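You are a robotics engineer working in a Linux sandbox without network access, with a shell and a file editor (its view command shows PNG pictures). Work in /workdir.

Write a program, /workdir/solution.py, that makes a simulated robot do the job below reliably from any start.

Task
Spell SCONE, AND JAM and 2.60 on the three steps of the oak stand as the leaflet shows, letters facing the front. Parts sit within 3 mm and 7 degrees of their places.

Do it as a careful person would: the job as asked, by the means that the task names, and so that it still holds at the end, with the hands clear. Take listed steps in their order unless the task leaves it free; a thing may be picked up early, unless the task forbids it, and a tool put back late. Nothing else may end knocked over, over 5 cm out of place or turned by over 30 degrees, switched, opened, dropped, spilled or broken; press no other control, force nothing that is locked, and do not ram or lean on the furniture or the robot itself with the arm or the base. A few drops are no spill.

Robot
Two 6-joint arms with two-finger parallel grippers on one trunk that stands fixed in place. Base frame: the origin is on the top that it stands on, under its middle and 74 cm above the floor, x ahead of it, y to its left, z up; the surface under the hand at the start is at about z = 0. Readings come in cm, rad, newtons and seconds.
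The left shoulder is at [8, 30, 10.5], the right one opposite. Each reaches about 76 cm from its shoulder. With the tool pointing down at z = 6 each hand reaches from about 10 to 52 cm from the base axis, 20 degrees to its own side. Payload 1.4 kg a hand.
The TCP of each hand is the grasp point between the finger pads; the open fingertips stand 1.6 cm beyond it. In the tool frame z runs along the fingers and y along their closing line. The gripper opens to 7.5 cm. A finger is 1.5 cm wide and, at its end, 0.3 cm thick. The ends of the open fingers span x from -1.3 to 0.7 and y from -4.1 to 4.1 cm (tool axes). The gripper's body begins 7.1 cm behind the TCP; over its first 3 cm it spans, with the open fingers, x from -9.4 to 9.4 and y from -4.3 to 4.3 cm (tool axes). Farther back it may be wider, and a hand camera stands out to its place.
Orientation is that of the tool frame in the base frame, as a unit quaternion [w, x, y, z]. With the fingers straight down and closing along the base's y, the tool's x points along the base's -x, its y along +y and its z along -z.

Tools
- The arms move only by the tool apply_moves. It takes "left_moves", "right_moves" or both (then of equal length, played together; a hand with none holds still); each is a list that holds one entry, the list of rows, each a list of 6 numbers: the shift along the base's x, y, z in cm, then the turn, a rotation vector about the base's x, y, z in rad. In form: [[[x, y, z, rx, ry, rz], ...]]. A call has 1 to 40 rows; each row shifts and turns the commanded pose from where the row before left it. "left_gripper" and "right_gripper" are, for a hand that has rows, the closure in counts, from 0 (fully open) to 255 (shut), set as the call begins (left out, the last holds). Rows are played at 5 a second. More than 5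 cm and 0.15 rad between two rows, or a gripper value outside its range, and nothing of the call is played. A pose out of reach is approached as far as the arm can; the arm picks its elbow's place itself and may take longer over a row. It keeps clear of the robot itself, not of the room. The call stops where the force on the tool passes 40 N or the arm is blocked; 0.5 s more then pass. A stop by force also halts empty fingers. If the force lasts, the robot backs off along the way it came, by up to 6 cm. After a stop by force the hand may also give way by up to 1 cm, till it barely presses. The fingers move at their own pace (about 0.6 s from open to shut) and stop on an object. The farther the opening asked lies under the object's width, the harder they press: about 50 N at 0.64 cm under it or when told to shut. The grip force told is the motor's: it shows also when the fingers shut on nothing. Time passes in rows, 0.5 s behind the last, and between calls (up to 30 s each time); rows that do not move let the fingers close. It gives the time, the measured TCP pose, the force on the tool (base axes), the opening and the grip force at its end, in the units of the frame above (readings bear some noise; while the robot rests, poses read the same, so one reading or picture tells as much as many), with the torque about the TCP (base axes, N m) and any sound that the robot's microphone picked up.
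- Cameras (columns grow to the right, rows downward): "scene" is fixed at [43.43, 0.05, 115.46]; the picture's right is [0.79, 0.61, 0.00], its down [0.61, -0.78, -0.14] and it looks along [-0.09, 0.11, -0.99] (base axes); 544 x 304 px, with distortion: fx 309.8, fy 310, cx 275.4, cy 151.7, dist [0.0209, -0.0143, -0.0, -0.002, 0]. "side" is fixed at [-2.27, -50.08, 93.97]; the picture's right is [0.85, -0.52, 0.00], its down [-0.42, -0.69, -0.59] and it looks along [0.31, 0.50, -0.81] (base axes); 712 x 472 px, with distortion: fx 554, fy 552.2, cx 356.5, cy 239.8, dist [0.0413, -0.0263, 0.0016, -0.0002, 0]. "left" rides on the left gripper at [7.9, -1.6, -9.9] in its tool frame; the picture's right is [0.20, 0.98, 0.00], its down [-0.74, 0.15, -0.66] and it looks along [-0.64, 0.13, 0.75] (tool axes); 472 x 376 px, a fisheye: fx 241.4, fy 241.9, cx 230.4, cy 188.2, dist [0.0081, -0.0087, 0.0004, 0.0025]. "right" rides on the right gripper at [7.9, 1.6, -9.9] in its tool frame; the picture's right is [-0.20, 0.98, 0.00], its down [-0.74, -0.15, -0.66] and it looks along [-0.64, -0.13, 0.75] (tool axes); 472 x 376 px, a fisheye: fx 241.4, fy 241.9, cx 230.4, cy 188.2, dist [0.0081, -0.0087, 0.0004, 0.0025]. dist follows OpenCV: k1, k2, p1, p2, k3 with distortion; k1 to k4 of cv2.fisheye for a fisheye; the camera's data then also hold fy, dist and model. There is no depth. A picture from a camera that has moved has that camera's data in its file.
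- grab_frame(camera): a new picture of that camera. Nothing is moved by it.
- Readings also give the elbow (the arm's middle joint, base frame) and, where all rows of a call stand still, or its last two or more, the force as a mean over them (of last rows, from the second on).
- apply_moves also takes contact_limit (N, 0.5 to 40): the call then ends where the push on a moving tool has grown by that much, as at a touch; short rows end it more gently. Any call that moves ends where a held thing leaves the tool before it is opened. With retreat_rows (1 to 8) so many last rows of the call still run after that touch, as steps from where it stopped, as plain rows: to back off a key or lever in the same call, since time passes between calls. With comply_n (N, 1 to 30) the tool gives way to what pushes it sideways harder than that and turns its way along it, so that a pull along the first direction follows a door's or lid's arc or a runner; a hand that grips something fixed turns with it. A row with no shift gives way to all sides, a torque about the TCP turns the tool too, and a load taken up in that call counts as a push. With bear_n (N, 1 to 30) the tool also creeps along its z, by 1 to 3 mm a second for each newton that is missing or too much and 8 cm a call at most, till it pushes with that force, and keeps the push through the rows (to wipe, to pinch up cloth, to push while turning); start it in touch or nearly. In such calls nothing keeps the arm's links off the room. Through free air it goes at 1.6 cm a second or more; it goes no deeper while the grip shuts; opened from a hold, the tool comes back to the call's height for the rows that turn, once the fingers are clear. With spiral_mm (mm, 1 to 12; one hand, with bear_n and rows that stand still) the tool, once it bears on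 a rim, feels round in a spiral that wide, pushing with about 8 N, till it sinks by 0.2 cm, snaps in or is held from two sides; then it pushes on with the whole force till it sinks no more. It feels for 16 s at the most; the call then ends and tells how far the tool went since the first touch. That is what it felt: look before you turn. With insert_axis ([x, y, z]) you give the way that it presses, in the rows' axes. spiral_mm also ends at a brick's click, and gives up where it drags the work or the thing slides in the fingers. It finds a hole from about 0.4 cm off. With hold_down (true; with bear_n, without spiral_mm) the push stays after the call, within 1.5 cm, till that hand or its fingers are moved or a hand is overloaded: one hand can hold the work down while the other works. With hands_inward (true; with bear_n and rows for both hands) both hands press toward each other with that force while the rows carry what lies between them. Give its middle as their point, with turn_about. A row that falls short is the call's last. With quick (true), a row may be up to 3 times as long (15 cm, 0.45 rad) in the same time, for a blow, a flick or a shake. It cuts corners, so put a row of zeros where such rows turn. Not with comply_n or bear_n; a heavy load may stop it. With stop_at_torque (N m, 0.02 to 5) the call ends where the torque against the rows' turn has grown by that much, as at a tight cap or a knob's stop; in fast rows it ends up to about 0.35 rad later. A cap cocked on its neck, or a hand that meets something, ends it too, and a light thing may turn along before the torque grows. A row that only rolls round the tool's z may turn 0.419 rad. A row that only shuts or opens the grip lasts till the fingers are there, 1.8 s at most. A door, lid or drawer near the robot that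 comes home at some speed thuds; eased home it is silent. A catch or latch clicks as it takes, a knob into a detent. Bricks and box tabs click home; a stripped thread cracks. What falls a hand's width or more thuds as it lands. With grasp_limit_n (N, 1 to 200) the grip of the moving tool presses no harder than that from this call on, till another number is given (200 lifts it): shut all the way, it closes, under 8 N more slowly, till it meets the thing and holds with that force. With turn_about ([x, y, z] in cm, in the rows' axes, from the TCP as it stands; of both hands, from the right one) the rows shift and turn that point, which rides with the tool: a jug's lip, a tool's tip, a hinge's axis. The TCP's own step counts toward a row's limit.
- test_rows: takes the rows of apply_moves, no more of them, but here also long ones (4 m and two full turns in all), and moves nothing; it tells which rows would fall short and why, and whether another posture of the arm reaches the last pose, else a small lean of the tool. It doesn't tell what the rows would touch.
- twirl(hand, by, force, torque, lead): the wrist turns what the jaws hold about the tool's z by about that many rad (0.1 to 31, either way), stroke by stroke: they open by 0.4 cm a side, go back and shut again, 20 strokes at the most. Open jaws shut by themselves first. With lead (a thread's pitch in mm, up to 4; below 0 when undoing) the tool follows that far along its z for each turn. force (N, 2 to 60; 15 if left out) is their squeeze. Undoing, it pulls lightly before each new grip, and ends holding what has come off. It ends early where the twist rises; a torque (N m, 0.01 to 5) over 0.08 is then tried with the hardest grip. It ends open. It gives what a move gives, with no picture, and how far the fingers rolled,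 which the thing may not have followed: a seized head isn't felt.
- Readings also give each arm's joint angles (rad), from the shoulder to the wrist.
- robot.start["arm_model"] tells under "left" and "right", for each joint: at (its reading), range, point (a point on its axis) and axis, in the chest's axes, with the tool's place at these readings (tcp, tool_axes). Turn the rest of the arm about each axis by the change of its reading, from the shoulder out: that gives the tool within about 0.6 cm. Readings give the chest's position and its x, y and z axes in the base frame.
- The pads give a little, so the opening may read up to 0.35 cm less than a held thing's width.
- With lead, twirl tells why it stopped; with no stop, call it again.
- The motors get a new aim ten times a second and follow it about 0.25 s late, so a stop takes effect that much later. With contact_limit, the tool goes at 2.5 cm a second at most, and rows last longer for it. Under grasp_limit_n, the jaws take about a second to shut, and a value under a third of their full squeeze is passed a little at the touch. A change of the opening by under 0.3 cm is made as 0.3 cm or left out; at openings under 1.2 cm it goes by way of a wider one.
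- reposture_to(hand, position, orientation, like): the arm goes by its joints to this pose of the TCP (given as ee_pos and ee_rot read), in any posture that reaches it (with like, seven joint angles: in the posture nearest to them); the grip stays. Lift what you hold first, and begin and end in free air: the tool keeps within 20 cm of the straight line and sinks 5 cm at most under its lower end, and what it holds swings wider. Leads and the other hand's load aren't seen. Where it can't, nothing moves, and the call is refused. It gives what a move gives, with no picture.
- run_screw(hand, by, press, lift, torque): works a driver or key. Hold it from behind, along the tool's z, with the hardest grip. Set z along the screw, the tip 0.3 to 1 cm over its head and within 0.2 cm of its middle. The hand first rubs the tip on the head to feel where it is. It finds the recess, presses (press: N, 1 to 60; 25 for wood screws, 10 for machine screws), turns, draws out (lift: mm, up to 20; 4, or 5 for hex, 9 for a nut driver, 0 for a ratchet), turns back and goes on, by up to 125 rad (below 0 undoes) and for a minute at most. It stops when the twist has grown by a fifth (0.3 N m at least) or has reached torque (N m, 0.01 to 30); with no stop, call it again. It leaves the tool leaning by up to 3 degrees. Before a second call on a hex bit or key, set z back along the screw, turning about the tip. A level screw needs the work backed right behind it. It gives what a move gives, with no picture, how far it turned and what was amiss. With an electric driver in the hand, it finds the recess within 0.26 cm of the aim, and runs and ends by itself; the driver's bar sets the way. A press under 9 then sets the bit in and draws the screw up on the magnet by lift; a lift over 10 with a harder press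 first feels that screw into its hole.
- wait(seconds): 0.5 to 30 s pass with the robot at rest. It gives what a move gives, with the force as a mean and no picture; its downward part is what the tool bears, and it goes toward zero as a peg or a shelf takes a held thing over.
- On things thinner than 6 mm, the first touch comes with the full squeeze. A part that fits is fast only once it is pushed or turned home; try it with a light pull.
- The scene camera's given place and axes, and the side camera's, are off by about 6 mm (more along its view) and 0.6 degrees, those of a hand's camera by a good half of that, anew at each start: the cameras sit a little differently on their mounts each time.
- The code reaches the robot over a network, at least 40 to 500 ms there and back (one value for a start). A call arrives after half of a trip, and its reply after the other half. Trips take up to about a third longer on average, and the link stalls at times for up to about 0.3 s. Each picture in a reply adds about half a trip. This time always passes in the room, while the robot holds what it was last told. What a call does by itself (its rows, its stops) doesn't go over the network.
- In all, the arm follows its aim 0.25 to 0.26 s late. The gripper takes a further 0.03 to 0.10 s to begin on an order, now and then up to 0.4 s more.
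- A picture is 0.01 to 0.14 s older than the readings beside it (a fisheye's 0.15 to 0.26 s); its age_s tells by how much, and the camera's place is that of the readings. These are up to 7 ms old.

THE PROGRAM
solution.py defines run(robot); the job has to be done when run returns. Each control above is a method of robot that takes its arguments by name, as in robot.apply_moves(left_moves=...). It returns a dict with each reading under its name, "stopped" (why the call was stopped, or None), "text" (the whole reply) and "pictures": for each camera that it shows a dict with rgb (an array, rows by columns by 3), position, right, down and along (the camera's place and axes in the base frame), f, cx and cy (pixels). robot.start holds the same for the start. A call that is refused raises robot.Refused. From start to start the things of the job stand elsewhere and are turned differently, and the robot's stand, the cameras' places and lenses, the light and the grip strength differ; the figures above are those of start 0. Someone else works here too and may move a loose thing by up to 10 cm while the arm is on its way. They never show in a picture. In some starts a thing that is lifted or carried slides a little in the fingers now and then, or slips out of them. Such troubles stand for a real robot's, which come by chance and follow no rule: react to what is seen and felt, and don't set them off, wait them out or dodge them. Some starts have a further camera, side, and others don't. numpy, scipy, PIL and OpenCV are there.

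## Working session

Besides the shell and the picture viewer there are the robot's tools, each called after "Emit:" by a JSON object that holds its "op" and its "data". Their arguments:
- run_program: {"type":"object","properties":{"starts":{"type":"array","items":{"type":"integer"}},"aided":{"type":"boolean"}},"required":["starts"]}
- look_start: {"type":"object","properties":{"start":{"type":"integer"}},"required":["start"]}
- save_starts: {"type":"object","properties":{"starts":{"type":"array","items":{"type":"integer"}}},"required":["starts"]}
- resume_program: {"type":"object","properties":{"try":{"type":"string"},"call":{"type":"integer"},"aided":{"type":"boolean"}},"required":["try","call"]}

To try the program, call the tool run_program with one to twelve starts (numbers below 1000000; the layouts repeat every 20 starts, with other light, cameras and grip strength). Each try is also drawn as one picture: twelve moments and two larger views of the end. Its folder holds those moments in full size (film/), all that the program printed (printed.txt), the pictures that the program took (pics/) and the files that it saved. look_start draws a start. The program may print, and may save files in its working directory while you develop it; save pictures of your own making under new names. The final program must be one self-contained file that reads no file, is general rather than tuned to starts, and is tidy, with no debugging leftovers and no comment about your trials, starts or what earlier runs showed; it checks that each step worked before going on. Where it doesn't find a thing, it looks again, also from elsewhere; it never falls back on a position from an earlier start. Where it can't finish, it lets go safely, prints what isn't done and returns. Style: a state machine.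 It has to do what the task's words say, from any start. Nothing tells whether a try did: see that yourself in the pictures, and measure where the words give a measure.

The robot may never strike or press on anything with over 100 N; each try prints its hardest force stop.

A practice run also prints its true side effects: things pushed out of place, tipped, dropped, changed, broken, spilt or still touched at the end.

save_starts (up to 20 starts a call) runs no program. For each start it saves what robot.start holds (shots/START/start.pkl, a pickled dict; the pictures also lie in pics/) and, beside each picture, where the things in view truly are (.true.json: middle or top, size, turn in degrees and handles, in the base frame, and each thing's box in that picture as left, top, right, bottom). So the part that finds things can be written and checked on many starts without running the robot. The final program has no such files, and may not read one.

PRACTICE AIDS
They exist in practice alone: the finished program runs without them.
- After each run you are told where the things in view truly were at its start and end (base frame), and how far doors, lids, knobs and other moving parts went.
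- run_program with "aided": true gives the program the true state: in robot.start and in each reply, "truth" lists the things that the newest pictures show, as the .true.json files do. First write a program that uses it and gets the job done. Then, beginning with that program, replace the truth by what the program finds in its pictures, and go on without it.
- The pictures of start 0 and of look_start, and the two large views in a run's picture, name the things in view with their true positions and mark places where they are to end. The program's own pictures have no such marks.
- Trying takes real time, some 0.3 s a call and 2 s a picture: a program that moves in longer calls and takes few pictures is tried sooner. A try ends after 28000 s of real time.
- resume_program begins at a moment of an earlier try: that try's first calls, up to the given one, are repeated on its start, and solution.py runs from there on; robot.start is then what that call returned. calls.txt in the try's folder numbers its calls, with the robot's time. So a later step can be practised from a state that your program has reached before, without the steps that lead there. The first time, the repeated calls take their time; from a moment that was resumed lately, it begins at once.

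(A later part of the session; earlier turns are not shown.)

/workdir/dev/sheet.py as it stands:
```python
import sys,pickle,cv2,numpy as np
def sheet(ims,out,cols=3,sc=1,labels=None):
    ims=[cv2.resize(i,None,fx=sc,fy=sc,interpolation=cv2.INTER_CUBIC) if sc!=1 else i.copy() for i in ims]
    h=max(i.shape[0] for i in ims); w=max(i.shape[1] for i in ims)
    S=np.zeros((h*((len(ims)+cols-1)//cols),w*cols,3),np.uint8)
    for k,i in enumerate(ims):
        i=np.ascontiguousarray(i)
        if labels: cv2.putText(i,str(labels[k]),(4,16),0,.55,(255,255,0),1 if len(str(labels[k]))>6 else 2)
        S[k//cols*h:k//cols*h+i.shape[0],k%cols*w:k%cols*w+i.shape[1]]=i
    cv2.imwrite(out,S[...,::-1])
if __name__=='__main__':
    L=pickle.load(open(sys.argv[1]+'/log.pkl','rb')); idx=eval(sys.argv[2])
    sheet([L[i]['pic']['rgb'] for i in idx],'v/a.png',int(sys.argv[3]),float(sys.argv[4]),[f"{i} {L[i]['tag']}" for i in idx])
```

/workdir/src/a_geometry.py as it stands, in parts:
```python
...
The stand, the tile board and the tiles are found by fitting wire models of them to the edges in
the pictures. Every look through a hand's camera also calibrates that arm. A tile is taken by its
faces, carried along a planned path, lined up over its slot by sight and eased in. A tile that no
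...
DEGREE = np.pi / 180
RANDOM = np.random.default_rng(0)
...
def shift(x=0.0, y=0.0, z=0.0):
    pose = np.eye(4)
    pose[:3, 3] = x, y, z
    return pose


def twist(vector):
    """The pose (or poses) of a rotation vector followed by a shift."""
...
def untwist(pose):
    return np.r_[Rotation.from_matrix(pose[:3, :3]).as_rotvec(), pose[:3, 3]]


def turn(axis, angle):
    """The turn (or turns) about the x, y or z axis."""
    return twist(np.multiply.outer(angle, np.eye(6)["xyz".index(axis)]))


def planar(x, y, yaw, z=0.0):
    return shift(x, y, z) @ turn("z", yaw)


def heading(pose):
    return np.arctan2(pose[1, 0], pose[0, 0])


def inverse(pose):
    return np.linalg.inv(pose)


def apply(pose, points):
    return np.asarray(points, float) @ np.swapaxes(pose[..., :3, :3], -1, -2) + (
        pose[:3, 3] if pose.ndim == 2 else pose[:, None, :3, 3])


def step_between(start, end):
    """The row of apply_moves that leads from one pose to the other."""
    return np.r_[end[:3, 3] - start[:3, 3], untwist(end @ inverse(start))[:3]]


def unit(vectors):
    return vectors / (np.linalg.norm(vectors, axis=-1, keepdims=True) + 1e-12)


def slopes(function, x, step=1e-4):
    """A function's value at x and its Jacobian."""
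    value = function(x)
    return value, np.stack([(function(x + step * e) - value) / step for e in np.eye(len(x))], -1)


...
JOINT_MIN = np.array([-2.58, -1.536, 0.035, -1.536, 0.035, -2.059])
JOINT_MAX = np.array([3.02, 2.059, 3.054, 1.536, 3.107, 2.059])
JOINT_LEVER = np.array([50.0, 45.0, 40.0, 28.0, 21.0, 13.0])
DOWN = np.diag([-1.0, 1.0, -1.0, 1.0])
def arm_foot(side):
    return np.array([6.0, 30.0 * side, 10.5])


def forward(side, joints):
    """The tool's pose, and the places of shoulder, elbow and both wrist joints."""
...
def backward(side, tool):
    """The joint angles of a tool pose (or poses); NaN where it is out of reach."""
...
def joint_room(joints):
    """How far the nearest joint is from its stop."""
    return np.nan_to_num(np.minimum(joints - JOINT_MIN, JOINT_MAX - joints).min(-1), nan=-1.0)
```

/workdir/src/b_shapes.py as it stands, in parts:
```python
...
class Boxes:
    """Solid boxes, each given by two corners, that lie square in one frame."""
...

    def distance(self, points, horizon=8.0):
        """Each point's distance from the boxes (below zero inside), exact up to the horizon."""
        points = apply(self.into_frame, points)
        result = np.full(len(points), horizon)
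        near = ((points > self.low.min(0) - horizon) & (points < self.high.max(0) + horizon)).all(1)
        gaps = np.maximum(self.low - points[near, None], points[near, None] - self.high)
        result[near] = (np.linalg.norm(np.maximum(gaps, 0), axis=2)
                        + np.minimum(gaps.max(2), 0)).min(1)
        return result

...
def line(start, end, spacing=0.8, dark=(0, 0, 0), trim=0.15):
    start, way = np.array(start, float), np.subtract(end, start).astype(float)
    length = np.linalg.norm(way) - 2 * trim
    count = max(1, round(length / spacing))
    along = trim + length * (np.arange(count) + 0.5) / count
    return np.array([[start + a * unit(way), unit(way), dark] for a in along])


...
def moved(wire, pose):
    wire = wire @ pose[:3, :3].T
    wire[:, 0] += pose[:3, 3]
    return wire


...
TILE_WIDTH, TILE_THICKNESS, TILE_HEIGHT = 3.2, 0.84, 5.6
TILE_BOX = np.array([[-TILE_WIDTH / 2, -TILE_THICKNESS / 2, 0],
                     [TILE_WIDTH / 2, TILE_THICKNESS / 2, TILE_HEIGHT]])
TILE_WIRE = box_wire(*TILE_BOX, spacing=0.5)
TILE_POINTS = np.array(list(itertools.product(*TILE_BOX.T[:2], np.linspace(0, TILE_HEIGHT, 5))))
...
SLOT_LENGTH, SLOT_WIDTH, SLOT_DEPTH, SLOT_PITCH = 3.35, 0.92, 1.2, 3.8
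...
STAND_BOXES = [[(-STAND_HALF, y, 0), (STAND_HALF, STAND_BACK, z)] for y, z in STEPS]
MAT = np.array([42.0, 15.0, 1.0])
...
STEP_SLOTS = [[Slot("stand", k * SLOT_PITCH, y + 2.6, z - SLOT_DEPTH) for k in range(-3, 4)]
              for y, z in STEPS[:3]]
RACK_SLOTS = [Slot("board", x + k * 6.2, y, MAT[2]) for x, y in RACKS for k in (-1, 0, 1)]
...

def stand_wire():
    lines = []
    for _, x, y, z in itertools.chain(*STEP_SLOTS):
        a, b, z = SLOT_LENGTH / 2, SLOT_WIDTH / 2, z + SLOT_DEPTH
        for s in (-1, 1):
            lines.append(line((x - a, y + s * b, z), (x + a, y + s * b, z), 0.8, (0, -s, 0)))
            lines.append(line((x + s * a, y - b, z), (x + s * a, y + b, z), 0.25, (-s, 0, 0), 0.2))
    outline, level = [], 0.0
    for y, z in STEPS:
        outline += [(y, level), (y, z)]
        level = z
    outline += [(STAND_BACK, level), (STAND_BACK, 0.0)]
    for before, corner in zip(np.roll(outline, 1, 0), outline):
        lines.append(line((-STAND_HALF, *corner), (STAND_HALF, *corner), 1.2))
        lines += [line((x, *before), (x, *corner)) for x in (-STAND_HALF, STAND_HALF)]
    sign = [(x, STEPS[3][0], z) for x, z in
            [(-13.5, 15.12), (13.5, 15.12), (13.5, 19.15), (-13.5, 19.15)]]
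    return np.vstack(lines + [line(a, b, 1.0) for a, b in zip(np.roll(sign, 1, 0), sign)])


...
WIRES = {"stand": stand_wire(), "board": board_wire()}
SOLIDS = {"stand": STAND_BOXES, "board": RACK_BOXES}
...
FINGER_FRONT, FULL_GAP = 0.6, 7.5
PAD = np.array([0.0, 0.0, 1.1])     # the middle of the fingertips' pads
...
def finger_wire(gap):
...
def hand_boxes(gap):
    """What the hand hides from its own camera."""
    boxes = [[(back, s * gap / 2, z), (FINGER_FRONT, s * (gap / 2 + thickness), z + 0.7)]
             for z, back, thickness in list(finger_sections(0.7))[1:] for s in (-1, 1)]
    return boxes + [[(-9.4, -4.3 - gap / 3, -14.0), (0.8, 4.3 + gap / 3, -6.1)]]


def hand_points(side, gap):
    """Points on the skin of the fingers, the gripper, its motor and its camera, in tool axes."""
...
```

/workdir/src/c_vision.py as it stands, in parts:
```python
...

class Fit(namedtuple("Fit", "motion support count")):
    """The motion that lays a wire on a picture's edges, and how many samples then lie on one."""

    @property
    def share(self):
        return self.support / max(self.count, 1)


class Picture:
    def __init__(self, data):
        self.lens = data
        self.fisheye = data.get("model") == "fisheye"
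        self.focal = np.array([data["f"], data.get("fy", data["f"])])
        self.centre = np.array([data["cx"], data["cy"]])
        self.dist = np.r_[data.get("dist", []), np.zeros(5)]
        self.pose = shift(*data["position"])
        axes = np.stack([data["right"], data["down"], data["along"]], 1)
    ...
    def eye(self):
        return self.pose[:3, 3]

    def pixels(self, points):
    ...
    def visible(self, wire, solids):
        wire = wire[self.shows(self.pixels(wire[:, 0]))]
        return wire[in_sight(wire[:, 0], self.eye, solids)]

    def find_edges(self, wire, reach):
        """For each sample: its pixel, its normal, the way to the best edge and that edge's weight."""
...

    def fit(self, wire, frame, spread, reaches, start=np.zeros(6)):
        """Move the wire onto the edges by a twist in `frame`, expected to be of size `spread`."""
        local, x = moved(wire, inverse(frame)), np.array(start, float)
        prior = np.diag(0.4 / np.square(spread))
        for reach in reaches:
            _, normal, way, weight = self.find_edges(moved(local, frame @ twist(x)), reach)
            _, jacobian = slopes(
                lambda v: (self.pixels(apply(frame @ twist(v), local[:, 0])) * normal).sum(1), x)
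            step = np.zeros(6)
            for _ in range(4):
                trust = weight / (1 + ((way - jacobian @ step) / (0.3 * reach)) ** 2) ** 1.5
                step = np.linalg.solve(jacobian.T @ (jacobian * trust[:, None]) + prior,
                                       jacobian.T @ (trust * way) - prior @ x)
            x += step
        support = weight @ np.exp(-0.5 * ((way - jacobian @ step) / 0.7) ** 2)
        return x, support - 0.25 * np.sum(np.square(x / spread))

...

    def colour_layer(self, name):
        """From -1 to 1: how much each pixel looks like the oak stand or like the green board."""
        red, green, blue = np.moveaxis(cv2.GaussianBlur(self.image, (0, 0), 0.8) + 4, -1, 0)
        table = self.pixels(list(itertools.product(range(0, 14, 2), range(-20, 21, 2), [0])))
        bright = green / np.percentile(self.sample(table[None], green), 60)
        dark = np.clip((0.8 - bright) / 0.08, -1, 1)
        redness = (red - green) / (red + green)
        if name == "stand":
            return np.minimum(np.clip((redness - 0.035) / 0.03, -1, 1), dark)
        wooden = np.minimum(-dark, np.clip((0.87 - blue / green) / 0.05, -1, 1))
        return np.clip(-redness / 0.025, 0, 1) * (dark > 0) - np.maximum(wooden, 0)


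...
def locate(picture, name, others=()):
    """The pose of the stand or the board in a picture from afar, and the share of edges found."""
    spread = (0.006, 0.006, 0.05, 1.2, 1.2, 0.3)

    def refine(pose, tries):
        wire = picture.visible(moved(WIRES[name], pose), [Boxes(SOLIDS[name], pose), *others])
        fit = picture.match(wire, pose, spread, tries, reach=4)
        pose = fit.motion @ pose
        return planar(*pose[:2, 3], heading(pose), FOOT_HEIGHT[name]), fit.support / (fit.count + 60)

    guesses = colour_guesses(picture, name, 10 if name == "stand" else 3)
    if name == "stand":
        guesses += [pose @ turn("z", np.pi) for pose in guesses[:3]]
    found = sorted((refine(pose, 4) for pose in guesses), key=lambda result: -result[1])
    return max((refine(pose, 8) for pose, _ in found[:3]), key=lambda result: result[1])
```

```bash
cd /workdir; python3 -c "
import pickle
for r in ['003','004','005']:
    L=pickle.load(open(f'runs/{r}_start1/log.pkl','rb'))
    print(r,[(i,l['cam'][0],l['tag']) for i,l in enumerate(L)])
print(L[3]['r']); print(L[3]['g'])
"; python3 dev/sheet.py runs/005_start1 "range(0,9)" 3 1
```

```text
003 [(0, 'l', ''), (1, 'l', ''), (2, 'l', ''), (3, 'l', ''), (4, 'l', ''), (5, 'r', ''), (6, 'r', ''), (7, 'r', ''), (8, 'r', ''), (9, 'r', ''), (10, 'r', ''), (11, 'r', ''), (12, 'r', ''), (13, 'r', ''), (14, 's', ''), (15, 's', '')]
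004 [(0, 'l', 'g0'), (1, 'l', 'g128'), (2, 'l', 'g200'), (3, 'l', 'g255'), (4, 'r', 'g0'), (5, 'r', 'g128'), (6, 'r', 'g200'), (7, 'r', 'g255'), (8, 'l', ''), (9, 's', ''), (10, 'l', ''), (11, 'l', ''), (12, 'l', ''), (13, 'l', ''), (14, 'l', ''), (15, 'l', ''), (16, 'l', '')]
005 [(0, 'l', ''), (1, 'l', ''), (2, 'l', ''), (3, 'l', ''), (4, 'l', ''), (5, 'l', ''), (6, 'l', ''), (7, 'l', ''), (8, 'l', ''), (9, 'l', ''), (10, 'l', ''), (11, 'l', ''), (12, 'l', ''), (13, 'l', ''), (14, 'l', ''), (15, 'l', ''), (16, 'l', ''), (17, 'l', ''), (18, 'l', ''), (19, 'l', ''), (20, 'l', ''), (21, 'l', ''), (22, 'l', ''), (23, 'l', ''), (24, 'l', ''), (25, 'l', ''), (26, 'l', ''), (27, 'l', '')]
{'stopped': None, 'text': "clock: 21.0\nleft_ee_pos: [37.04, 6.73, 15.01]\nleft_ee_rot: [0.12, 0.675, 0.717, -0.126]\nleft_force: [-0.2, -0.1, 0.1]\nleft_moment: [0.01, 0.03, 0.04]\nleft_finger_gap: 0.83\nleft_grasp_force: 0.0\nleft_joint angles: [0.607, 0.375, 0.0, 1.264, 1.295, 1.288, -0.874]\nleft_elbow: [15.6, 23.31, 35.12]\nright_ee_pos: [39.69, -29.75, 13.11]\nright_ee_rot: [-0.002, 0.0, 1.0, 0.003]\nright_force: [-0.1, 0.0, 0.5]\nright_moment: [-0.01, 0.01, 0.01]\nright_finger_gap: 7.49\nright_grasp_force: 0.0\nright_joint angles: [0.003, 0.433, 0.0, 1.272, 1.44, 1.566, 0.005]\nright_elbow: [19.09, -29.89, 34.5]\nleft joints allow a turn about the tool's z of: [1.047, -3.142]\nchest position: [0.01, 0.0, 10.5]\nchest axes: [[1.0, 0.0, 0.0], [0.0, 1.0, 0.0], [0.0, 0.0, 1.0]]", 'clock': 21.0, 'left_ee_pos': [37.04, 6.73, 15.01], 'left_ee_rot': [0.12, 0.675, 0.717, -0.126], 'left_force': [-0.2, -0.1, 0.1], 'left_moment': [0.01, 0.03, 0.04], 'left_finger_gap': 0.83, 'left_grasp_force': 0.0, 'left_joint angles': [0.607, 0.375, 0.0, 1.264, 1.295, 1.288, -0.874], 'left_elbow': [15.6, 23.31,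 35.12], 'right_ee_pos': [39.69, -29.75, 13.11], 'right_ee_rot': [-0.002, 0.0, 1.0, 0.003], 'right_force': [-0.1, 0.0, 0.5], 'right_moment': [-0.01, 0.01, 0.01], 'right_finger_gap': 7.49, 'right_grasp_force': 0.0, 'right_joint angles': [0.003, 0.433, 0.0, 1.272, 1.44, 1.566, 0.005], 'right_elbow': [19.09, -29.89, 34.5], "left joints allow a turn about the tool's z of": [1.047, -3.142], 'chest position': [0.01, 0.0, 10.5], 'chest axes': [[1.0, 0.0, 0.0], [0.0, 1.0, 0.0], [0.0, 0.0, 1.0]], 'truth': [{'name': 'oak letter stand', 'centre': [34.0, 0.0, 10.8], 'size': [29.0, 16.6, 19.6], 'yaw': -90.0, 'tilt': 0, 'foot_top_z': [1.0, 20.6]}, {'name': 'letter a tile', 'centre': [45.0, 35.2, 3.8], 'size': [3.2, 0.9, 5.6], 'yaw': -90.0, 'tilt': 0, 'foot_top_z': [1.0, 6.6]}, {'name': 'letter a tile', 'centre': [45.0, 29.0, 3.8], 'size': [3.2, 0.9, 5.6], 'yaw': -90.0, 'tilt': 0, 'foot_top_z': [1.0, 6.6]}, {'name': 'letter c tile', 'centre': [45.0, 22.8, 3.8], 'size': [3.2, 0.9, 5.6], 'yaw': -90.0, 'tilt': 0, 'foot_top_z': [1.0, 6.6]}, {'name': 'letter d tile', 'centre': [36.5, 35.2, 3.8], 'size': [3.2, 0.9, 5.6], 'yaw': -90.0, 'tilt': 0, 'foot_top_z': [1.0, 6.6]}, {'name': 'letter e tile', 'centre': [36.5, 29.0, 3.8], 'size': [3.2, 0.9, 5.6], 'yaw': -90.0, 'tilt': 0, 'foot_top_z': [1.0, 6.6]}, {'name': 'letter j tile', 'centre': [36.5, 22.8, 3.8], 'size': [3.2, 0.9, 5.6], 'yaw': -90.0, 'tilt': 0, 'foot_top_z': [1.0, 6.6]}, {'name': 'letter m tile', 'centre': [28.0, 35.2, 3.8], 'size': [3.2, 0.9, 5.6], 'yaw': -90.0, 'tilt': 0, 'foot_top_z': [1.0, 6.6]}, {'name': 'letter n tile', 'centre': [28.0, 29.0, 3.8], 'size': [3.2, 0.9, 5.6], 'yaw': -90.0, 'tilt': 0, 'foot_top_z': [1.0, 6.6]}, {'name': 'letter n tile', 'centre': [28.0, 22.8, 3.8], 'size': [3.2, 0.9, 5.6], 'yaw': -90.0, 'tilt': 0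, 'foot_top_z': [1.0, 6.6]}, {'name': 'letter o tile', 'centre': [45.0, -22.8, 3.8], 'size': [3.2, 0.9, 5.6], 'yaw': -90.0, 'tilt': 0, 'foot_top_z': [1.0, 6.6]}, {'name': 'letter s tile', 'centre': [45.0, -35.2, 3.8], 'size': [3.2, 0.9, 5.6], 'yaw': -90.0, 'tilt': 0, 'foot_top_z': [1.0, 6.6]}, {'name': 'figure nought tile', 'centre': [36.5, -29.0, 3.8], 'size': [3.2, 0.9, 5.6], 'yaw': -90.0, 'tilt': 0, 'foot_top_z': [1.0, 6.6]}, {'name': 'figure two tile', 'centre': [36.5, -35.2, 3.8], 'size': [3.2, 0.9, 5.6], 'yaw': -90.0, 'tilt': 0, 'foot_top_z': [1.0, 6.6]}, {'name': 'figure six tile', 'centre': [28.0, -35.2, 3.8], 'size': [3.2, 0.9, 5.6], 'yaw': -90.0, 'tilt': 0, 'foot_top_z': [1.0, 6.6]}, {'name': 'letter r tile', 'centre': [45.0, -29.0, 3.8], 'size': [3.2, 0.9, 5.6], 'yaw': -90.0, 'tilt': 0, 'foot_top_z': [1.0, 6.6]}]}
{'stopped': None, 'text': 'taken', 'taken': '', 'truth': [{'name': 'oak letter stand', 'centre': [34.0, 0.0, 10.8], 'size': [29.0, 16.6, 19.6], 'yaw': -90.0, 'tilt': 0, 'foot_top_z': [1.0, 20.6]}, {'name': 'letter a tile', 'centre': [45.0, 35.2, 3.8], 'size': [3.2, 0.9, 5.6], 'yaw': -90.0, 'tilt': 0, 'foot_top_z': [1.0, 6.6]}, {'name': 'letter a tile', 'centre': [45.0, 29.0, 3.8], 'size': [3.2, 0.9, 5.6], 'yaw': -90.0, 'tilt': 0, 'foot_top_z': [1.0, 6.6]}, {'name': 'letter c tile', 'centre': [45.0, 22.8, 3.8], 'size': [3.2, 0.9, 5.6], 'yaw': -90.0, 'tilt': 0, 'foot_top_z': [1.0, 6.6]}, {'name': 'letter d tile', 'centre': [36.5, 35.2, 3.8], 'size': [3.2, 0.9, 5.6], 'yaw': -90.0, 'tilt': 0, 'foot_top_z': [1.0, 6.6]}, {'name': 'letter e tile', 'centre': [36.5, 29.0, 3.8], 'size': [3.2, 0.9, 5.6], 'yaw': -90.0, 'tilt': 0, 'foot_top_z': [1.0, 6.6]}, {'name': 'letter j tile', 'centre': [36.5, 22.8, 3.8], 'size': [3.2, 0.9, 5.6], 'yaw': -90.0, 'tilt': 0, 'foot_top_z':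 [1.0, 6.6]}, {'name': 'letter m tile', 'centre': [28.0, 35.2, 3.8], 'size': [3.2, 0.9, 5.6], 'yaw': -90.0, 'tilt': 0, 'foot_top_z': [1.0, 6.6]}, {'name': 'letter n tile', 'centre': [28.0, 29.0, 3.8], 'size': [3.2, 0.9, 5.6], 'yaw': -90.0, 'tilt': 0, 'foot_top_z': [1.0, 6.6]}, {'name': 'letter n tile', 'centre': [28.0, 22.8, 3.8], 'size': [3.2, 0.9, 5.6], 'yaw': -90.0, 'tilt': 0, 'foot_top_z': [1.0, 6.6]}, {'name': 'letter o tile', 'centre': [45.0, -22.8, 3.8], 'size': [3.2, 0.9, 5.6], 'yaw': -90.0, 'tilt': 0, 'foot_top_z': [1.0, 6.6]}, {'name': 'letter s tile', 'centre': [45.0, -35.2, 3.8], 'size': [3.2, 0.9, 5.6], 'yaw': -90.0, 'tilt': 0, 'foot_top_z': [1.0, 6.6]}, {'name': 'figure nought tile', 'centre': [36.5, -29.0, 3.8], 'size': [3.2, 0.9, 5.6], 'yaw': -90.0, 'tilt': 0, 'foot_top_z': [1.0, 6.6]}, {'name': 'figure two tile', 'centre': [36.5, -35.2, 3.8], 'size': [3.2, 0.9, 5.6], 'yaw': -90.0, 'tilt': 0, 'foot_top_z': [1.0, 6.6]}, {'name': 'figure six tile', 'centre': [28.0, -35.2, 3.8], 'size': [3.2, 0.9, 5.6], 'yaw': -90.0, 'tilt': 0, 'foot_top_z': [1.0, 6.6]}, {'name': 'letter r tile', 'centre': [45.0, -29.0, 3.8], 'size': [3.2, 0.9, 5.6], 'yaw': -90.0, 'tilt': 0, 'foot_top_z': [1.0, 6.6]}]}
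```

View /workdir/v/a.png

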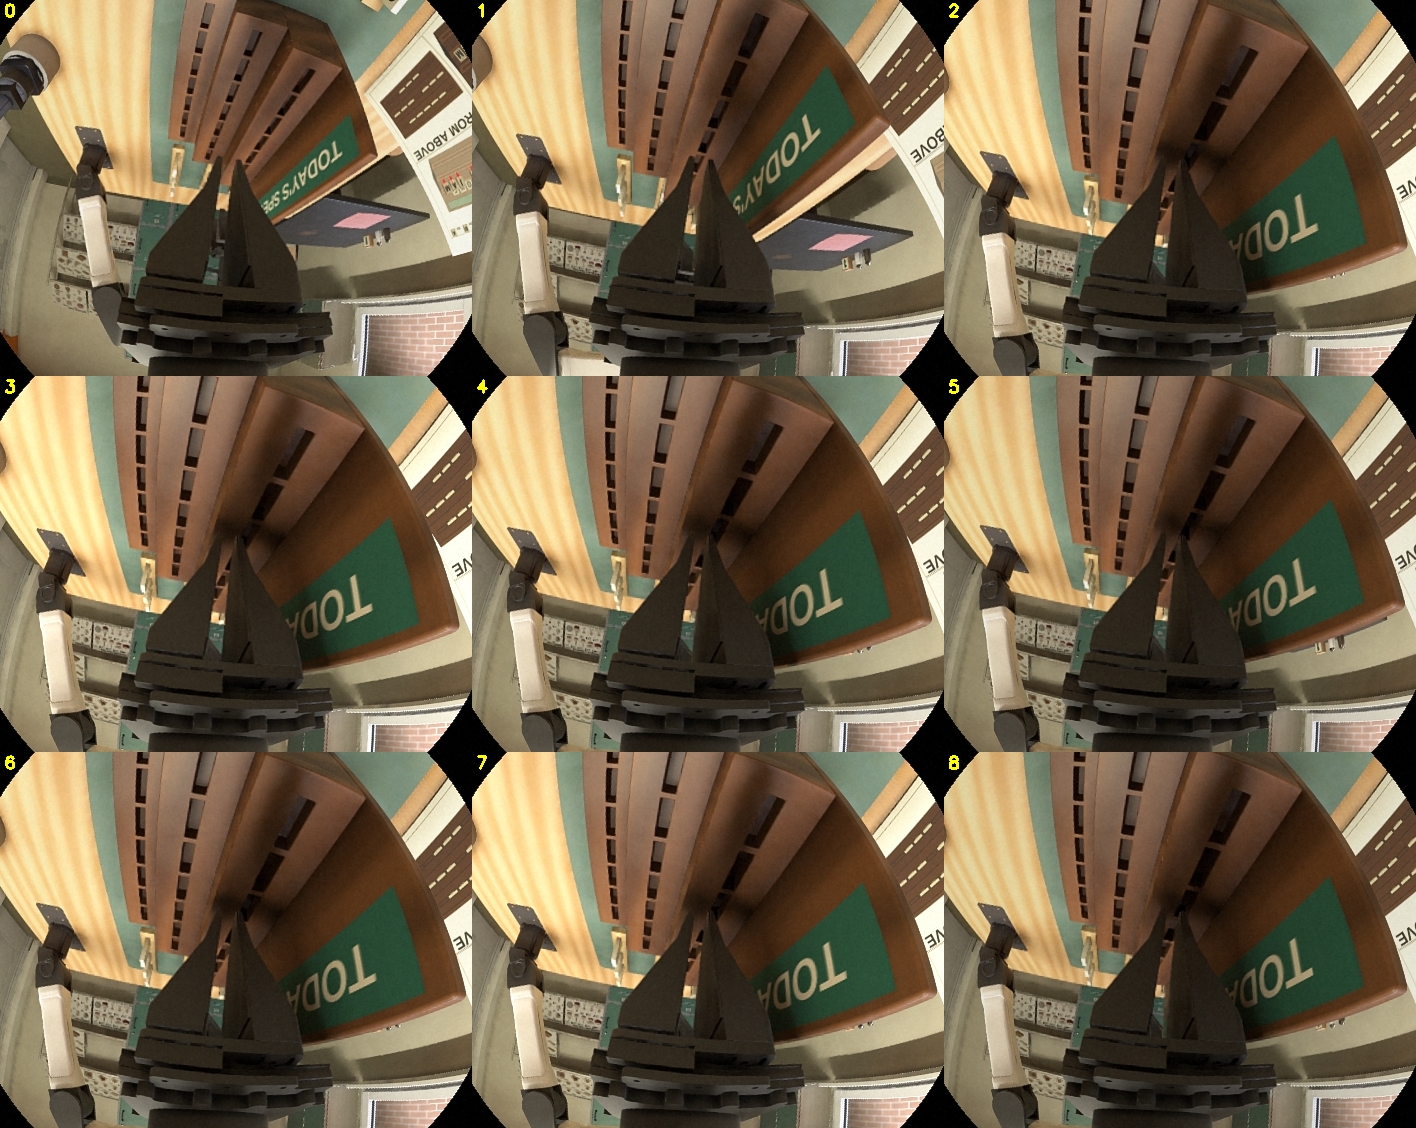

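```bash
cd /workdir; python3 - <<'E'
s=open('src/c_vision.py').read()
a=s.index('class Fit('); b=s.index('class Picture')
s=s[:a]+'''class Fit(namedtuple("Fit", "twist information support count")):
    """The twist that lays a wire on a picture's edges, and how many samples then lie on one."""

    @property
    def share(self):
        return self.support / (self.count + 10)


'''+s[b:]
a=s.index('    def fit(self'); b=s.index('    def colour_layer')
s=s[:a]+'''    def fit(self, wire, frame, covariance, reaches, start):
        """Move a wire onto the edges by a twist in `frame` that has the given prior covariance."""
        local, x, prior = moved(wire, inverse(frame)), np.array(start, float), inverse(covariance)
        for reach in reaches:
            _, normal, way, weight = self.find_edges(moved(local, frame @ twist(x)), reach)
            across = (self.pixels(apply(frame @ twist(x + NUDGES), local[:, 0])) * normal).sum(2)
            jacobian, step = (across[1:] - across[0]).T / NUDGES.max(), np.zeros(6)
            for _ in range(4):
                trust = weight / (1 + ((way - jacobian @ step) / (0.3 * reach)) ** 2) ** 1.5
                pull = jacobian.T * trust / EDGE_NOISE ** 2
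                step = np.linalg.solve(pull @ jacobian + prior, pull @ way - prior @ x)
            x += step
        support = weight @ np.exp(-0.5 * ((way - jacobian @ step) / 0.7) ** 2)
        return Fit(x, pull @ jacobian, support - 0.25 * x @ prior @ x, len(wire))

    def match(self, wire, frame, covariance, tries=1, reach=6):
        """The best fit of the wire from several first guesses."""
        if len(wire) < 8:
            return Fit(np.zeros(6), np.zeros((6, 6)), 0.0, len(wire))
        sparse = wire[::1 + len(wire) // 450]
        narrowing = np.round(np.geomspace(reach, 2, 5) * 2) / 2
        guesses = RANDOM.multivariate_normal(np.zeros(6), covariance, tries)
        guesses[0] = 0
        best = max((self.fit(sparse, frame, covariance, narrowing, guess) for guess in guesses),
                   key=lambda fit: fit.support)
        return self.fit(wire, frame, covariance, (2, 1.5, 1.5), best.twist)

'''+s[b:]
s=s.replace('''class Fit(namedtuple''','''EDGE_NOISE = 0.6    # px
NUDGES = 1e-4 * np.vstack([np.zeros(6), np.eye(6)])


def spread(*deviations):
    return np.diag(np.square(deviations))


class Fit(namedtuple''')
s=s.replace("    spread = (0.006, 0.006, 0.05, 1.2, 1.2, 0.3)\n\n","")
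s=s.replace('''        fit = picture.match(wire, pose, spread, tries, reach=4)
        pose = fit.motion @ pose
''','''        fit = picture.match(wire, pose, spread(0.006, 0.006, 0.05, 1.2, 1.2, 0.3), tries, reach=4)
        pose = pose @ twist(fit.twist)
''')
open('src/c_vision.py','w').write(s)
s=open('src/b_shapes.py').read()
s=s.replace("horizon=8.0","horizon=8.0")
s=s.replace('''def stand_wire():
    lines = []
    for _, x, y, z in itertools.chain(*STEP_SLOTS):
        a, b, z = SLOT_LENGTH / 2, SLOT_WIDTH / 2, z + SLOT_DEPTH
        for s in (-1, 1):
            lines.append(line((x - a, y + s * b, z), (x + a, y + s * b, z), 0.8, (0, -s, 0)))
            lines.append(line((x + s * a, y - b, z), (x + s * a, y + b, z), 0.25, (-s, 0, 0), 0.2))
''','''def mouth_wire(slot):
    x, y, z = slot.x, slot.y, slot.z + SLOT_DEPTH
    a, b = SLOT_LENGTH / 2, SLOT_WIDTH / 2
    lines = [line((x - a, y + s * b, z), (x + a, y + s * b, z), 0.8, (0, -s, 0)) for s in (-1, 1)]
    return np.vstack(lines + [line((x + s * a, y - b, z), (x + s * a, y + b, z), 0.25, (-s, 0, 0), 0.2)
                              for s in (-1, 1)])


def stand_wire():
    lines = [mouth_wire(slot) for slot in itertools.chain(*STEP_SLOTS)]
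''')
open('src/b_shapes.py','w').write(s)
E
cat > src/d_world.py <<'E'


# ---------------------------------------------------------------------------------------- world

Tile = namedtuple("Tile", "glyph turned")       # turned: it faces its owner's back
GOOD_SHARE = 0.42


class World:
    """Where the tiles are, and a Kalman filter over what the pictures tell of all else.

    Its state holds each arm's lasting joint errors, a passing share of them that fades as the arm
    moves on, the board's place on the table and the stand's place on the board.
    """

    LASTING = {1: slice(0, 6), -1: slice(6, 12)}
    PASSING = {1: slice(12, 18), -1: slice(18, 24)}
    PLACE = {"board": slice(24, 27), "stand": slice(27, 30)}
    PASSING_ERROR = 0.006

    def __init__(self):
        self.state = np.zeros(30)
        self.covariance = spread(*[0.03] * 12, *[self.PASSING_ERROR] * 12, *[1.0] * 6)
        self.last_joints = {1: np.zeros(6), -1: np.zeros(6)}
        self.tiles = {}
        self.strays = []

    def put(self, name, pose, distance, angle):
        """Start a thing's place afresh; the stand's is given on the board."""
        part = self.PLACE[name]
        self.state[part] = *pose[:2, 3], heading(pose)
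        self.covariance[part] = self.covariance[:, part] = 0
        self.covariance[part, part] = spread(distance, distance, angle)

    def frame(self, name, state=None):
        state = self.state if state is None else state
        board = planar(*state[self.PLACE["board"]])
        return board if name == "board" else board @ planar(*state[self.PLACE[name]], MAT[2])

    def joint_error(self, side, state=None):
        state = self.state if state is None else state
        return state[self.LASTING[side]] + state[self.PASSING[side]]

    def seat(self, slot, turned=False):
        return self.frame(slot.owner) @ planar(slot.x, slot.y, np.pi * turned, slot.z)

    def solids(self, without=None, grow=0.0):
        """The stand, the racks and the tiles, the latter grown by so much."""
        solids = [Boxes(TILE_BOX, pose, grow) for pose in self.strays]
        for name, boxes in SOLIDS.items():
            tiles = [TILE_BOX + slot[1:] + [[-grow], [grow]] for slot in self.tiles
                     if slot.owner == name and slot != without]
            solids.append(Boxes([*boxes, *tiles], self.frame(name)))
        return solids

    def wire(self, name):
        tiles = [moved(TILE_WIRE, shift(*slot[1:])) for slot in self.tiles
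                 if slot.owner == name == "board"]
        return moved(np.vstack([WIRES[name], *tiles]), self.frame(name))

    def note_motion(self, side, joints):
        """Let an arm's passing error fade by the way it has gone since its last picture."""
        keep = np.ones(30)
        keep[self.PASSING[side]] = np.exp(-0.02 - span(joints, self.last_joints[side]) / 25)
        self.state *= keep
        self.covariance *= np.outer(keep, keep)
        self.covariance += np.diag((1 - keep ** 2) * self.PASSING_ERROR ** 2)
        self.last_joints[side] = joints

    def register(self, picture, camera, name, in_the_way):
        """Learn from a thing's edges in a hand's picture; `camera` gives its pose for a state."""
        picture.pose, expected = camera(self.state), self.frame(name)
        wire = picture.visible(self.wire(name), self.solids() + in_the_way)
        if len(wire) < 40:
            return 0.0
        middle = shift(*np.median(wire[:, 0], 0))

        def seeming_twist(state):
            return untwist(inverse(middle) @ picture.pose @ inverse(camera(state))
                           @ self.frame(name, state) @ inverse(expected) @ middle)

        _, jacobian = slopes(seeming_twist, self.state)
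        doubt = jacobian @ self.covariance @ jacobian.T + spread(*[3e-4] * 3, *[3e-3] * 3)
        blur = picture.focal[0] * np.trace(doubt[3:, 3:]) ** 0.5 / np.linalg.norm(
            middle[:3, 3] - picture.eye)
        fit = picture.match(wire, middle, doubt, int(min(3 + blur ** 2 / 6, 90)),
                            np.clip(blur / 2, 5, 12))
        if fit.share < GOOD_SHARE + 0.1:
            fit = max(fit, picture.match(wire, middle, 4 * doubt, 30, 8), key=lambda f: f.support)
        note(f"   {name} n={fit.count} share={fit.share:.2f} blur={blur:.1f}", fit.twist)  # dbg
        if fit.share >= GOOD_SHARE:
            link = self.covariance @ jacobian.T
            for _ in range(3):
                self.state += link @ np.linalg.solve(doubt, fit.twist - seeming_twist(self.state))
            noise = inverse(fit.information + 1e-3 * np.eye(6)) + spread(*[1e-3] * 3, *[0.02] * 3)
            self.covariance -= link @ np.linalg.solve(doubt + noise, link.T)
            picture.pose = camera(self.state)
        return fit.share
E
cat > src/e_plan.py <<'E'


# ------------------------------------------------------------------------------------- planning

def grip_pose(flip, tilt, depth):
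    """The tool in the frame of a tile whose faces it holds, the pads so far below the top."""
    return (shift(z=TILE_HEIGHT - depth) @ turn("z", np.pi * flip) @ turn("y", -tilt) @ DOWN
            @ shift(*-PAD))


GRIP_TILTS = np.repeat(np.arange(-20, 46, 5) * DEGREE, 2)
GRIPS = np.array([grip_pose(k % 2, tilt, 1.0) for k, tilt in enumerate(GRIP_TILTS)])
GRIP_COSTS = ((GRIP_TILTS - 5 * DEGREE) / (30 * DEGREE)) ** 2
LEANS = np.array([0, 3, -3]) * DEGREE       # the play that a slot leaves to a tile
TAKING_GAP, LEAVING_GAP = 2.3, 1.35
CLEAR_OF_SLOT = 1.9                         # a tile is free of its slot at this height
PATH_MARGIN = 1.8


def raised(seat, height, lean=0.0):
    """A tile's pose at a height over its slot's floor, leaning forward about the slot's mouth."""
    return seat @ shift(z=SLOT_DEPTH) @ turn("x", lean) @ shift(z=height - SLOT_DEPTH)


class Space:
    """The room that one arm has. Postures are joint angles as its motors read them."""

    def __init__(self, world, side, gap, other_arm, held=None, without=None):
        self.side, self.error = side, world.joint_error(side)
        self.into_board = inverse(world.frame("board"))
        self.skin = hand_points(side, gap)
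        if held is not None:
            self.skin = np.vstack([self.skin, apply(held, TILE_POINTS)])
        tool, chain = forward(-side, other_arm)
        joints = [*chain, apply(tool, (0, 0, -9)), tool[:3, 3]]
        bulk = np.vstack([np.linspace(a, b, 4) for a, b in itertools.pairwise(joints)])
        self.solids = world.solids(without) + [Boxes([(p - 6, p + 6) for p in bulk]),
                                               Boxes([(-5, -6, 0), (10, 6, 80)])]

    def posture(self, tool):
        return backward(self.side, tool) - self.error

    def tool(self, posture):
        return forward(self.side, posture + self.error)[0]

    def clearance(self, postures):
        """For each posture, the least distance of arm, hand and load from anything else."""
        tool, chain = forward(self.side, postures + self.error)
        joints = [chain[0] / 2 + chain[1] / 2, *chain[1:], apply(tool, [(-4.4, 0, -12)])[:, 0]]
        links = np.concatenate([np.linspace(a, b, count, axis=1) for (a, b), count
                                in zip(itertools.pairwise(joints), (3, 8, 3, 3))], 1)
        points = np.concatenate([apply(tool, self.skin), links], 1)
        flat = points.reshape(-1, 3)
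        _, y, z = apply(self.into_board, flat).T
        leaflet = (MAT[1] + 0.5 + 0.5 * z - y) / 1.12
        distance = np.min([z - MAT[2], leaflet, *(s.distance(flat) for s in self.solids)], 0)
        distance = distance.reshape(points.shape[:2])
        distance[:, len(self.skin):] -= 3.4
        return distance.min(1)

    def judge(self, tools):
        """Joint room and clearance at a table of tool poses."""
        postures = self.posture(tools.reshape(-1, 4, 4))
        room, clearance = joint_room(postures), np.full(len(postures), -9.0)
        if (room > 0).any():
            clearance[room > 0] = self.clearance(postures[room > 0])
        return room.reshape(tools.shape[:-2]), clearance.reshape(tools.shape[:-2])

    def docking(self, seat, grips, least_clearance):
        """What it costs to work at a slot with each grip (inf: can't be done), and the best lean."""
        tiles = np.array([[raised(seat, h, lean) for h in (0.25, CLEAR_OF_SLOT)] for lean in LEANS])
        room, clearance = (v.min(2) for v in self.judge(tiles @ grips[:, None, None]))
        cost = ((np.maximum(0.16 - room, 0) / 0.1) ** 2 + 2 * np.abs(LEANS)
                + 2 * np.maximum(least_clearance + 0.9 - clearance, 0) ** 2)
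        cost[(room < 0.04) | (clearance < least_clearance)] = np.inf
        return cost.min(1), LEANS[cost.argmin(1)]

    def standoff(self, tool, across):
        """A pose a little above this one with more room; `across` is the slot's frame."""
        outward = unit(tool[:3, 3] - arm_foot(self.side))
        tilt_axis = unit(np.cross(outward, (0, 0, 1)))
        options = list(itertools.product((0, -1.5, 1.5), (0, -1.8, 1.8), (2.2, 1.0), (0, 0.1, 0.2)))
        tools = np.array([shift(*tool[:3, 3] + across[:3, :3] @ way)
                          @ twist([*tilt * tilt_axis, 0, 0, 0]) @ shift(*-tool[:3, 3]) @ tool
                          for *way, tilt in options])
        room, clearance = self.judge(tools)
        effort = np.abs(options) @ (0.1, 0.1, 0, 2)
        merit = np.minimum(clearance, PATH_MARGIN + 0.3) + 25 * np.minimum(room, 0.08) - effort
        return tools[merit.argmax()]

    def path(self, start, goal):
        """Postures that lead from start to goal (bidirectional random trees), or None."""
        ends = np.array([start, goal])
        at_ends = self.clearance(ends) - 0.25

        def advance(a, b):
            steps = np.linspace(a, b, 2 + int(span(a, b) / 1.2))
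            needed = (at_ends + 0.2 * span(steps[:, None], ends)).min(1).clip(max=PATH_MARGIN)
            blocked = self.clearance(steps) < needed
            return steps[max(blocked.argmax() - 2, 0)] if blocked.any() else b

        def grow(tree, target):
            branch = min(tree, key=lambda nodes: span(nodes[-1], target))
            tree.append(branch + [advance(branch[-1], target)])
            return tree[-1]

        trees, target = ([[start]], [[goal]]), start
        for attempt in range(400):
            one, other = trees[::-1] if attempt % 2 else trees
            first = grow(one, target)
            second = grow(other, first[-1])
            if second[-1] is first[-1]:
                nodes = first + second[-2::-1]
                return self.shorten(nodes[::-1] if attempt % 2 else nodes, advance)
            scatter = RANDOM.normal(size=6) * min(0.2 + attempt / 100, 0.6)
            target = np.clip(start + RANDOM.uniform(-0.1, 1.1) * (goal - start) + scatter,
                             JOINT_MIN + 0.08, JOINT_MAX - 0.08)
        return None

    @staticmethod
    def shorten(nodes, advance):
        for _ in range(25 if len(nodes) > 3 else 0):
            i, j = sorted(RANDOM.integers(len(nodes) - 1, size=2))
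            a, b = (nodes[k] + RANDOM.uniform() * (nodes[k + 1] - nodes[k]) for k in (i, j))
            if i < j and advance(a, b) is b:
                nodes = nodes[:i + 1] + [a, b] + nodes[j + 1:]
        return nodes

    def paced(self, nodes):
        """One posture for each row along a path: the less room, the shorter the rows."""
        steps = np.vstack([np.linspace(a, b, 2 + int(span(a, b)))
                           for a, b in itertools.pairwise(nodes)])
        tools = self.tool(steps)
        rows = np.array([step_between(a, b) for a, b in itertools.pairwise(tools)])
        sizes = np.maximum(np.linalg.norm(rows[:, :3], axis=1), 30 * np.linalg.norm(rows[:, 3:], axis=1))
        times = np.r_[0, np.cumsum(1e-9 + sizes / np.clip(0.9 * self.clearance(steps[1:]), 0.8, 3.5))]
        ticks = np.linspace(0, times[-1], 2 + int(times[-1]))[1:]
        return np.stack([np.interp(ticks, times, joint) for joint in steps.T], 1)
E
cat >> src/a_geometry.py <<'E'


def span(joints, others):
    """Roughly how far the hand travels between two postures."""
    return np.linalg.norm((joints - others) * JOINT_LEVER, axis=-1)
E
cat > src/f_arm.py <<'E'


# ------------------------------------------------------------------------------------------ arm

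class Setback(Exception):
    """A step that didn't work out."""


REST = np.zeros((2, 6))


class Arm:
    def __init__(self, robot, world, name):
        self.robot, self.world, self.name = robot, world, name
        self.side = 1 if name == "left" else -1
        self.other = None
        self.held = None        # the pose of the tile in the hand, in tool axes
        self.read(robot.start)
        picture = Picture(robot.start["pictures"][name])
        self.given_mount = inverse(self.read_tool) @ picture.pose
        self.mount = self.given_mount
        self.calibrate_mount(picture)

    def read(self, reply):
        w, x, y, z = reply[f"{self.name}_ee_rot"]
        self.read_tool = shift(*reply[f"{self.name}_ee_pos"])
        self.read_tool[:3, :3] = Rotation.from_quat((x, y, z, w)).as_matrix()
        self.gap = reply[f"{self.name}_finger_gap"]
        self.force = np.array(reply[f"{self.name}_force"], float)

    def calibrate_mount(self, picture):
        """Find how the camera sits on the hand from the fingers' outline."""
        picture.pose = self.given_mount
        fit = picture.match(finger_wire(self.gap), np.eye(4),
                            spread(0.004, 0.004, 0.004, 0.3, 0.25, 0.3), tries=20)
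        note(f"{self.name} mount {fit.share:.2f}", fit.twist)  # dbg
        if fit.share > GOOD_SHARE:
            self.mount = inverse(twist(fit.twist)) @ self.given_mount

    @property
    def joints(self):
        return backward(self.side, self.read_tool)

    @property
    def tool(self):
        """Where the tool truly is."""
        return forward(self.side, self.joints + self.world.joint_error(self.side))[0]

    def space(self, gap=None, loaded=True, without=None):
        return Space(self.world, self.side, self.gap if gap is None else gap, self.other.joints,
                     self.held if loaded else None, without)

    def play(self, rows, gap=None, **options):
        """Play rows and come to rest; the reason why they were cut short, if any."""
        if gap is not None:
            options[f"{self.name}_gripper"] = int(np.interp(gap, (0, 0.83, 1.6, 3.7, FULL_GAP),
                                                            (255, 224, 200, 128, 0)))
        rows = np.vstack([np.reshape(rows, (-1, 6)), REST])
        for part in np.array_split(rows, -(-len(rows) // 40)):
            reply = self.robot.apply_moves(**{f"{self.name}_moves": [part.tolist()]}, **options)
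            self.read(reply)
            note(f"  > {len(part)} rows t={reply['clock']} gap={self.gap} F={self.force} {options or ''} {reply['stopped'] or ''}", self.tool[:3, 3])  # dbg
            if reply["stopped"]:
                return reply["stopped"]
        return None

    def rows_through(self, postures):
        tools = [self.read_tool, *forward(self.side, postures)[0]]
        return np.array([step_between(a, b) for a, b in itertools.pairwise(tools)])

    def rows_to(self, tools, pace=0.6):
        """Rows that lead straight from one true pose of the tool to the next."""
        nodes = [self.joints, *backward(self.side, np.array(tools)) - self.world.joint_error(self.side)]
        if joint_room(np.array(nodes[1:])).min() < 0.005:
            raise Setback("a pose is out of reach")
        return self.rows_through(np.vstack([np.linspace(a, b, 2 + int(span(a, b) / pace))[1:]
                                            for a, b in itertools.pairwise(nodes)]))

    def glide(self, *tools, pace=0.8, **options):
        return self.play(self.rows_to(tools, pace), **options)

    def travel(self, tool, gap=None):
        """Go to a pose by a path that keeps clear of everything."""
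        space = self.space(max(self.gap, gap or 0))
        goal = space.posture(tool)
        nodes = space.path(self.joints, goal) if joint_room(goal) > 0 else None
        if nodes is None:
            raise Setback("no free path")
        stopped = self.play(self.rows_through(space.paced(nodes)), gap)
        if stopped:
            raise Setback(f"stopped on the way: {stopped}")

    def in_the_way(self):
        """What rides along and hides things from the hand's camera."""
        solids = [Boxes(hand_boxes(self.gap), self.tool, 0.12)]
        if self.held is not None:
            solids.append(Boxes(TILE_BOX, self.tool @ self.held, 0.15))
        return solids

    def camera(self, state):
        error = self.world.joint_error(self.side, state)
        return forward(self.side, self.joints + error)[0] @ self.mount

    def snap(self):
        picture = Picture(self.robot.grab_frame(camera=self.name)["pictures"][self.name])
        self.read_tool = picture.pose @ inverse(self.given_mount)
        self.world.note_motion(self.side, self.joints)
        picture.pose = self.camera(self.world.state)
        return picture

    def register(self, picture, name):
        return self.world.register(picture, self.camera, name, self.in_the_way()) >= GOOD_SHARE

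    def look(self, name):
        """Take a picture and learn from it how the hand lies to the stand or the board."""
        picture = self.snap()
        if not self.register(picture, name):
            raise Setback(f"the {name} isn't where it was")
        return picture

    def park(self):
        swing = self.side * 60 * DEGREE
        self.travel(planar(*arm_foot(self.side)[:2], swing, 22.0) @ shift(x=26.0)
                    @ turn("y", -20 * DEGREE) @ DOWN)
E
cat > dev/dbg.py <<'E'


# ---- development only
import pickle, time, traceback
np.set_printoptions(precision=3, suppress=True, linewidth=220)
LOG = []
def note(*a):
    print(*a)
def keep(tag, picture, arm=None, **more):
    d = dict(tag=tag, pic=picture.lens, pose=picture.pose.copy(), **more)
    if arm is not None:
        w = arm.world
        d.update(state=w.state.copy(), cov=w.covariance.copy(), side=arm.side, joints=arm.joints, tool=arm.tool, mount=arm.mount, gap=arm.gap,
                 held=None if arm.held is None else arm.held.copy(), tiles={tuple(k): tuple(v) for k, v in w.tiles.items()})
    LOG.append(d); print(f"  [pic {len(LOG)-1} {tag}]")
def guarded(body, robot):
    t = time.time()
    try: body(robot)
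    except Exception: traceback.print_exc(file=__import__('sys').stdout)
    finally:
        pickle.dump(LOG, open('log.pkl', 'wb')); print('real', round(time.time() - t))
E
cat > dev/x_survey.py <<'E'

def body(robot):
    world = World()
    left, right = arms = [Arm(robot, world, n) for n in ("left", "right")]
    left.other, right.other = right, left
    pic = Picture(robot.start["pictures"]["scene"])
    stand, s1 = locate(pic, "stand"); board, s2 = locate(pic, "board", [Boxes(STAND_BOXES, stand)])
    note("coarse", s1, s2)
    world.put("board", board, 1.2, 0.012); world.put("stand", inverse(board) @ stand, 0.3, 0.008)
    world.tiles = {s: Tile(None, False) for s in RACK_SLOTS}
    for arm in arms:
        for x, y, z, yaw, tilt in [(28, -11, 20, 0, 15), (30, -8, 15, 10, 10), (22, -9, 21, -35, 15)]:
            pose = world.frame("board") @ planar(-arm.side * x, y, np.pi / 2 + arm.side * yaw * DEGREE, z) @ turn("y", -tilt * DEGREE) @ DOWN
            try:
                arm.travel(pose, 2.3)
            except Setback as e:
                note("setback", e); continue
            p = arm.snap(); keep("before", p, arm)
            arm.register(p, "board"); arm.register(p, "stand"); arm.register(p, "board"); keep("after", p, arm)
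        arm.park()
    note(world.state)
    keep("scene", Picture(robot.grab_frame(camera="scene")["pictures"]["scene"]))
def run(robot): guarded(body, robot)
E
cat > dev/build.sh <<'E'
#!/bin/bash
cd /workdir; cat src/*.py dev/dbg.py $1 > solution.py; python3 -c "import ast;ast.parse(open('solution.py').read())"
E
chmod +x dev/build.sh; dev/build.sh dev/x_survey.py
cat > dev/fake.py <<'E'
import sys,pickle,time; sys.path.insert(0,'/workdir')
import solution as S, numpy as np
from scipy.spatial.transform import Rotation
class R:
    def __init__(s,n):
        s.start=pickle.load(open(f'/workdir/shots/{n}/start.pkl','rb')); s.r=dict(s.start)
    def apply_moves(s,**k):
        for h in('left','right'):
            for row in k.get(h+'_moves',[[]])[0]:
                assert np.linalg.norm(row[:3])<5 and np.linalg.norm(row[3:])<.15,row
                s.r[h+'_ee_pos']=np.add(s.r[h+'_ee_pos'],row[:3]); w,x,y,z=s.r[h+'_ee_rot']
                x,y,z,w=(Rotation.from_rotvec(row[3:])*Rotation.from_quat([x,y,z,w])).as_quat(); s.r[h+'_ee_rot']=[w,x,y,z]
        return s.r
S.Arm.snap=lambda a:S.Picture(a.robot.start['pictures'][a.name]); S.Arm.register=lambda *a:True
r=R(int(sys.argv[1])); r.grab_frame=lambda camera:r.start
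import os; os.chdir('/tmp'); S.run(r)
E
export OMP_NUM_THREADS=1 OPENBLAS_NUM_THREADS=1; python3 dev/fake.py 9 | grep -v pic
```

```text
left mount 0.68 [ 0.002 -0.002  0.    -0.119  0.431 -0.08 ]
right mount 0.76 [-0.005  0.003  0.001 -0.151  0.01   0.402]
coarse 0.7906088593915716 0.643966207976588
  > 8 rows t=0.0 gap=7.5 F=[ 0.5  0.  -0.5] {'left_gripper': 176}  [21.847 37.887 20.   ]
  > 4 rows t=0.0 gap=7.5 F=[ 0.5  0.  -0.5] {'left_gripper': 176}  [24.841 39.896 15.   ]
setback no free path
  > 10 rows t=0.0 gap=7.5 F=[ 0.5  0.  -0.5]   [19.    52.517 22.   ]
  > 9 rows t=0.0 gap=7.5 F=[-0.1 -0.4  0.4] {'right_gripper': 176}  [ 22.03  -18.113  20.   ]
  > 4 rows t=0.0 gap=7.5 F=[-0.1 -0.4  0.4] {'right_gripper': 176}  [ 25.037 -20.103  15.   ]
  > 9 rows t=0.0 gap=7.5 F=[-0.1 -0.4  0.4] {'right_gripper': 176}  [ 24.01  -12.107  21.   ]
  > 17 rows t=0.0 gap=7.5 F=[-0.1 -0.4  0.4]   [ 19.    -52.517  22.   ]
[ 0.     0.     0.     0.     0.     0.     0.     0.     0.     0.     0.     0.     0.     0.     0.     0.     0.     0.     0.     0.     0.     0.     0.     0.    32.939  9.923 -1.568 -0.031 -2.462  0.001]
real 3
```

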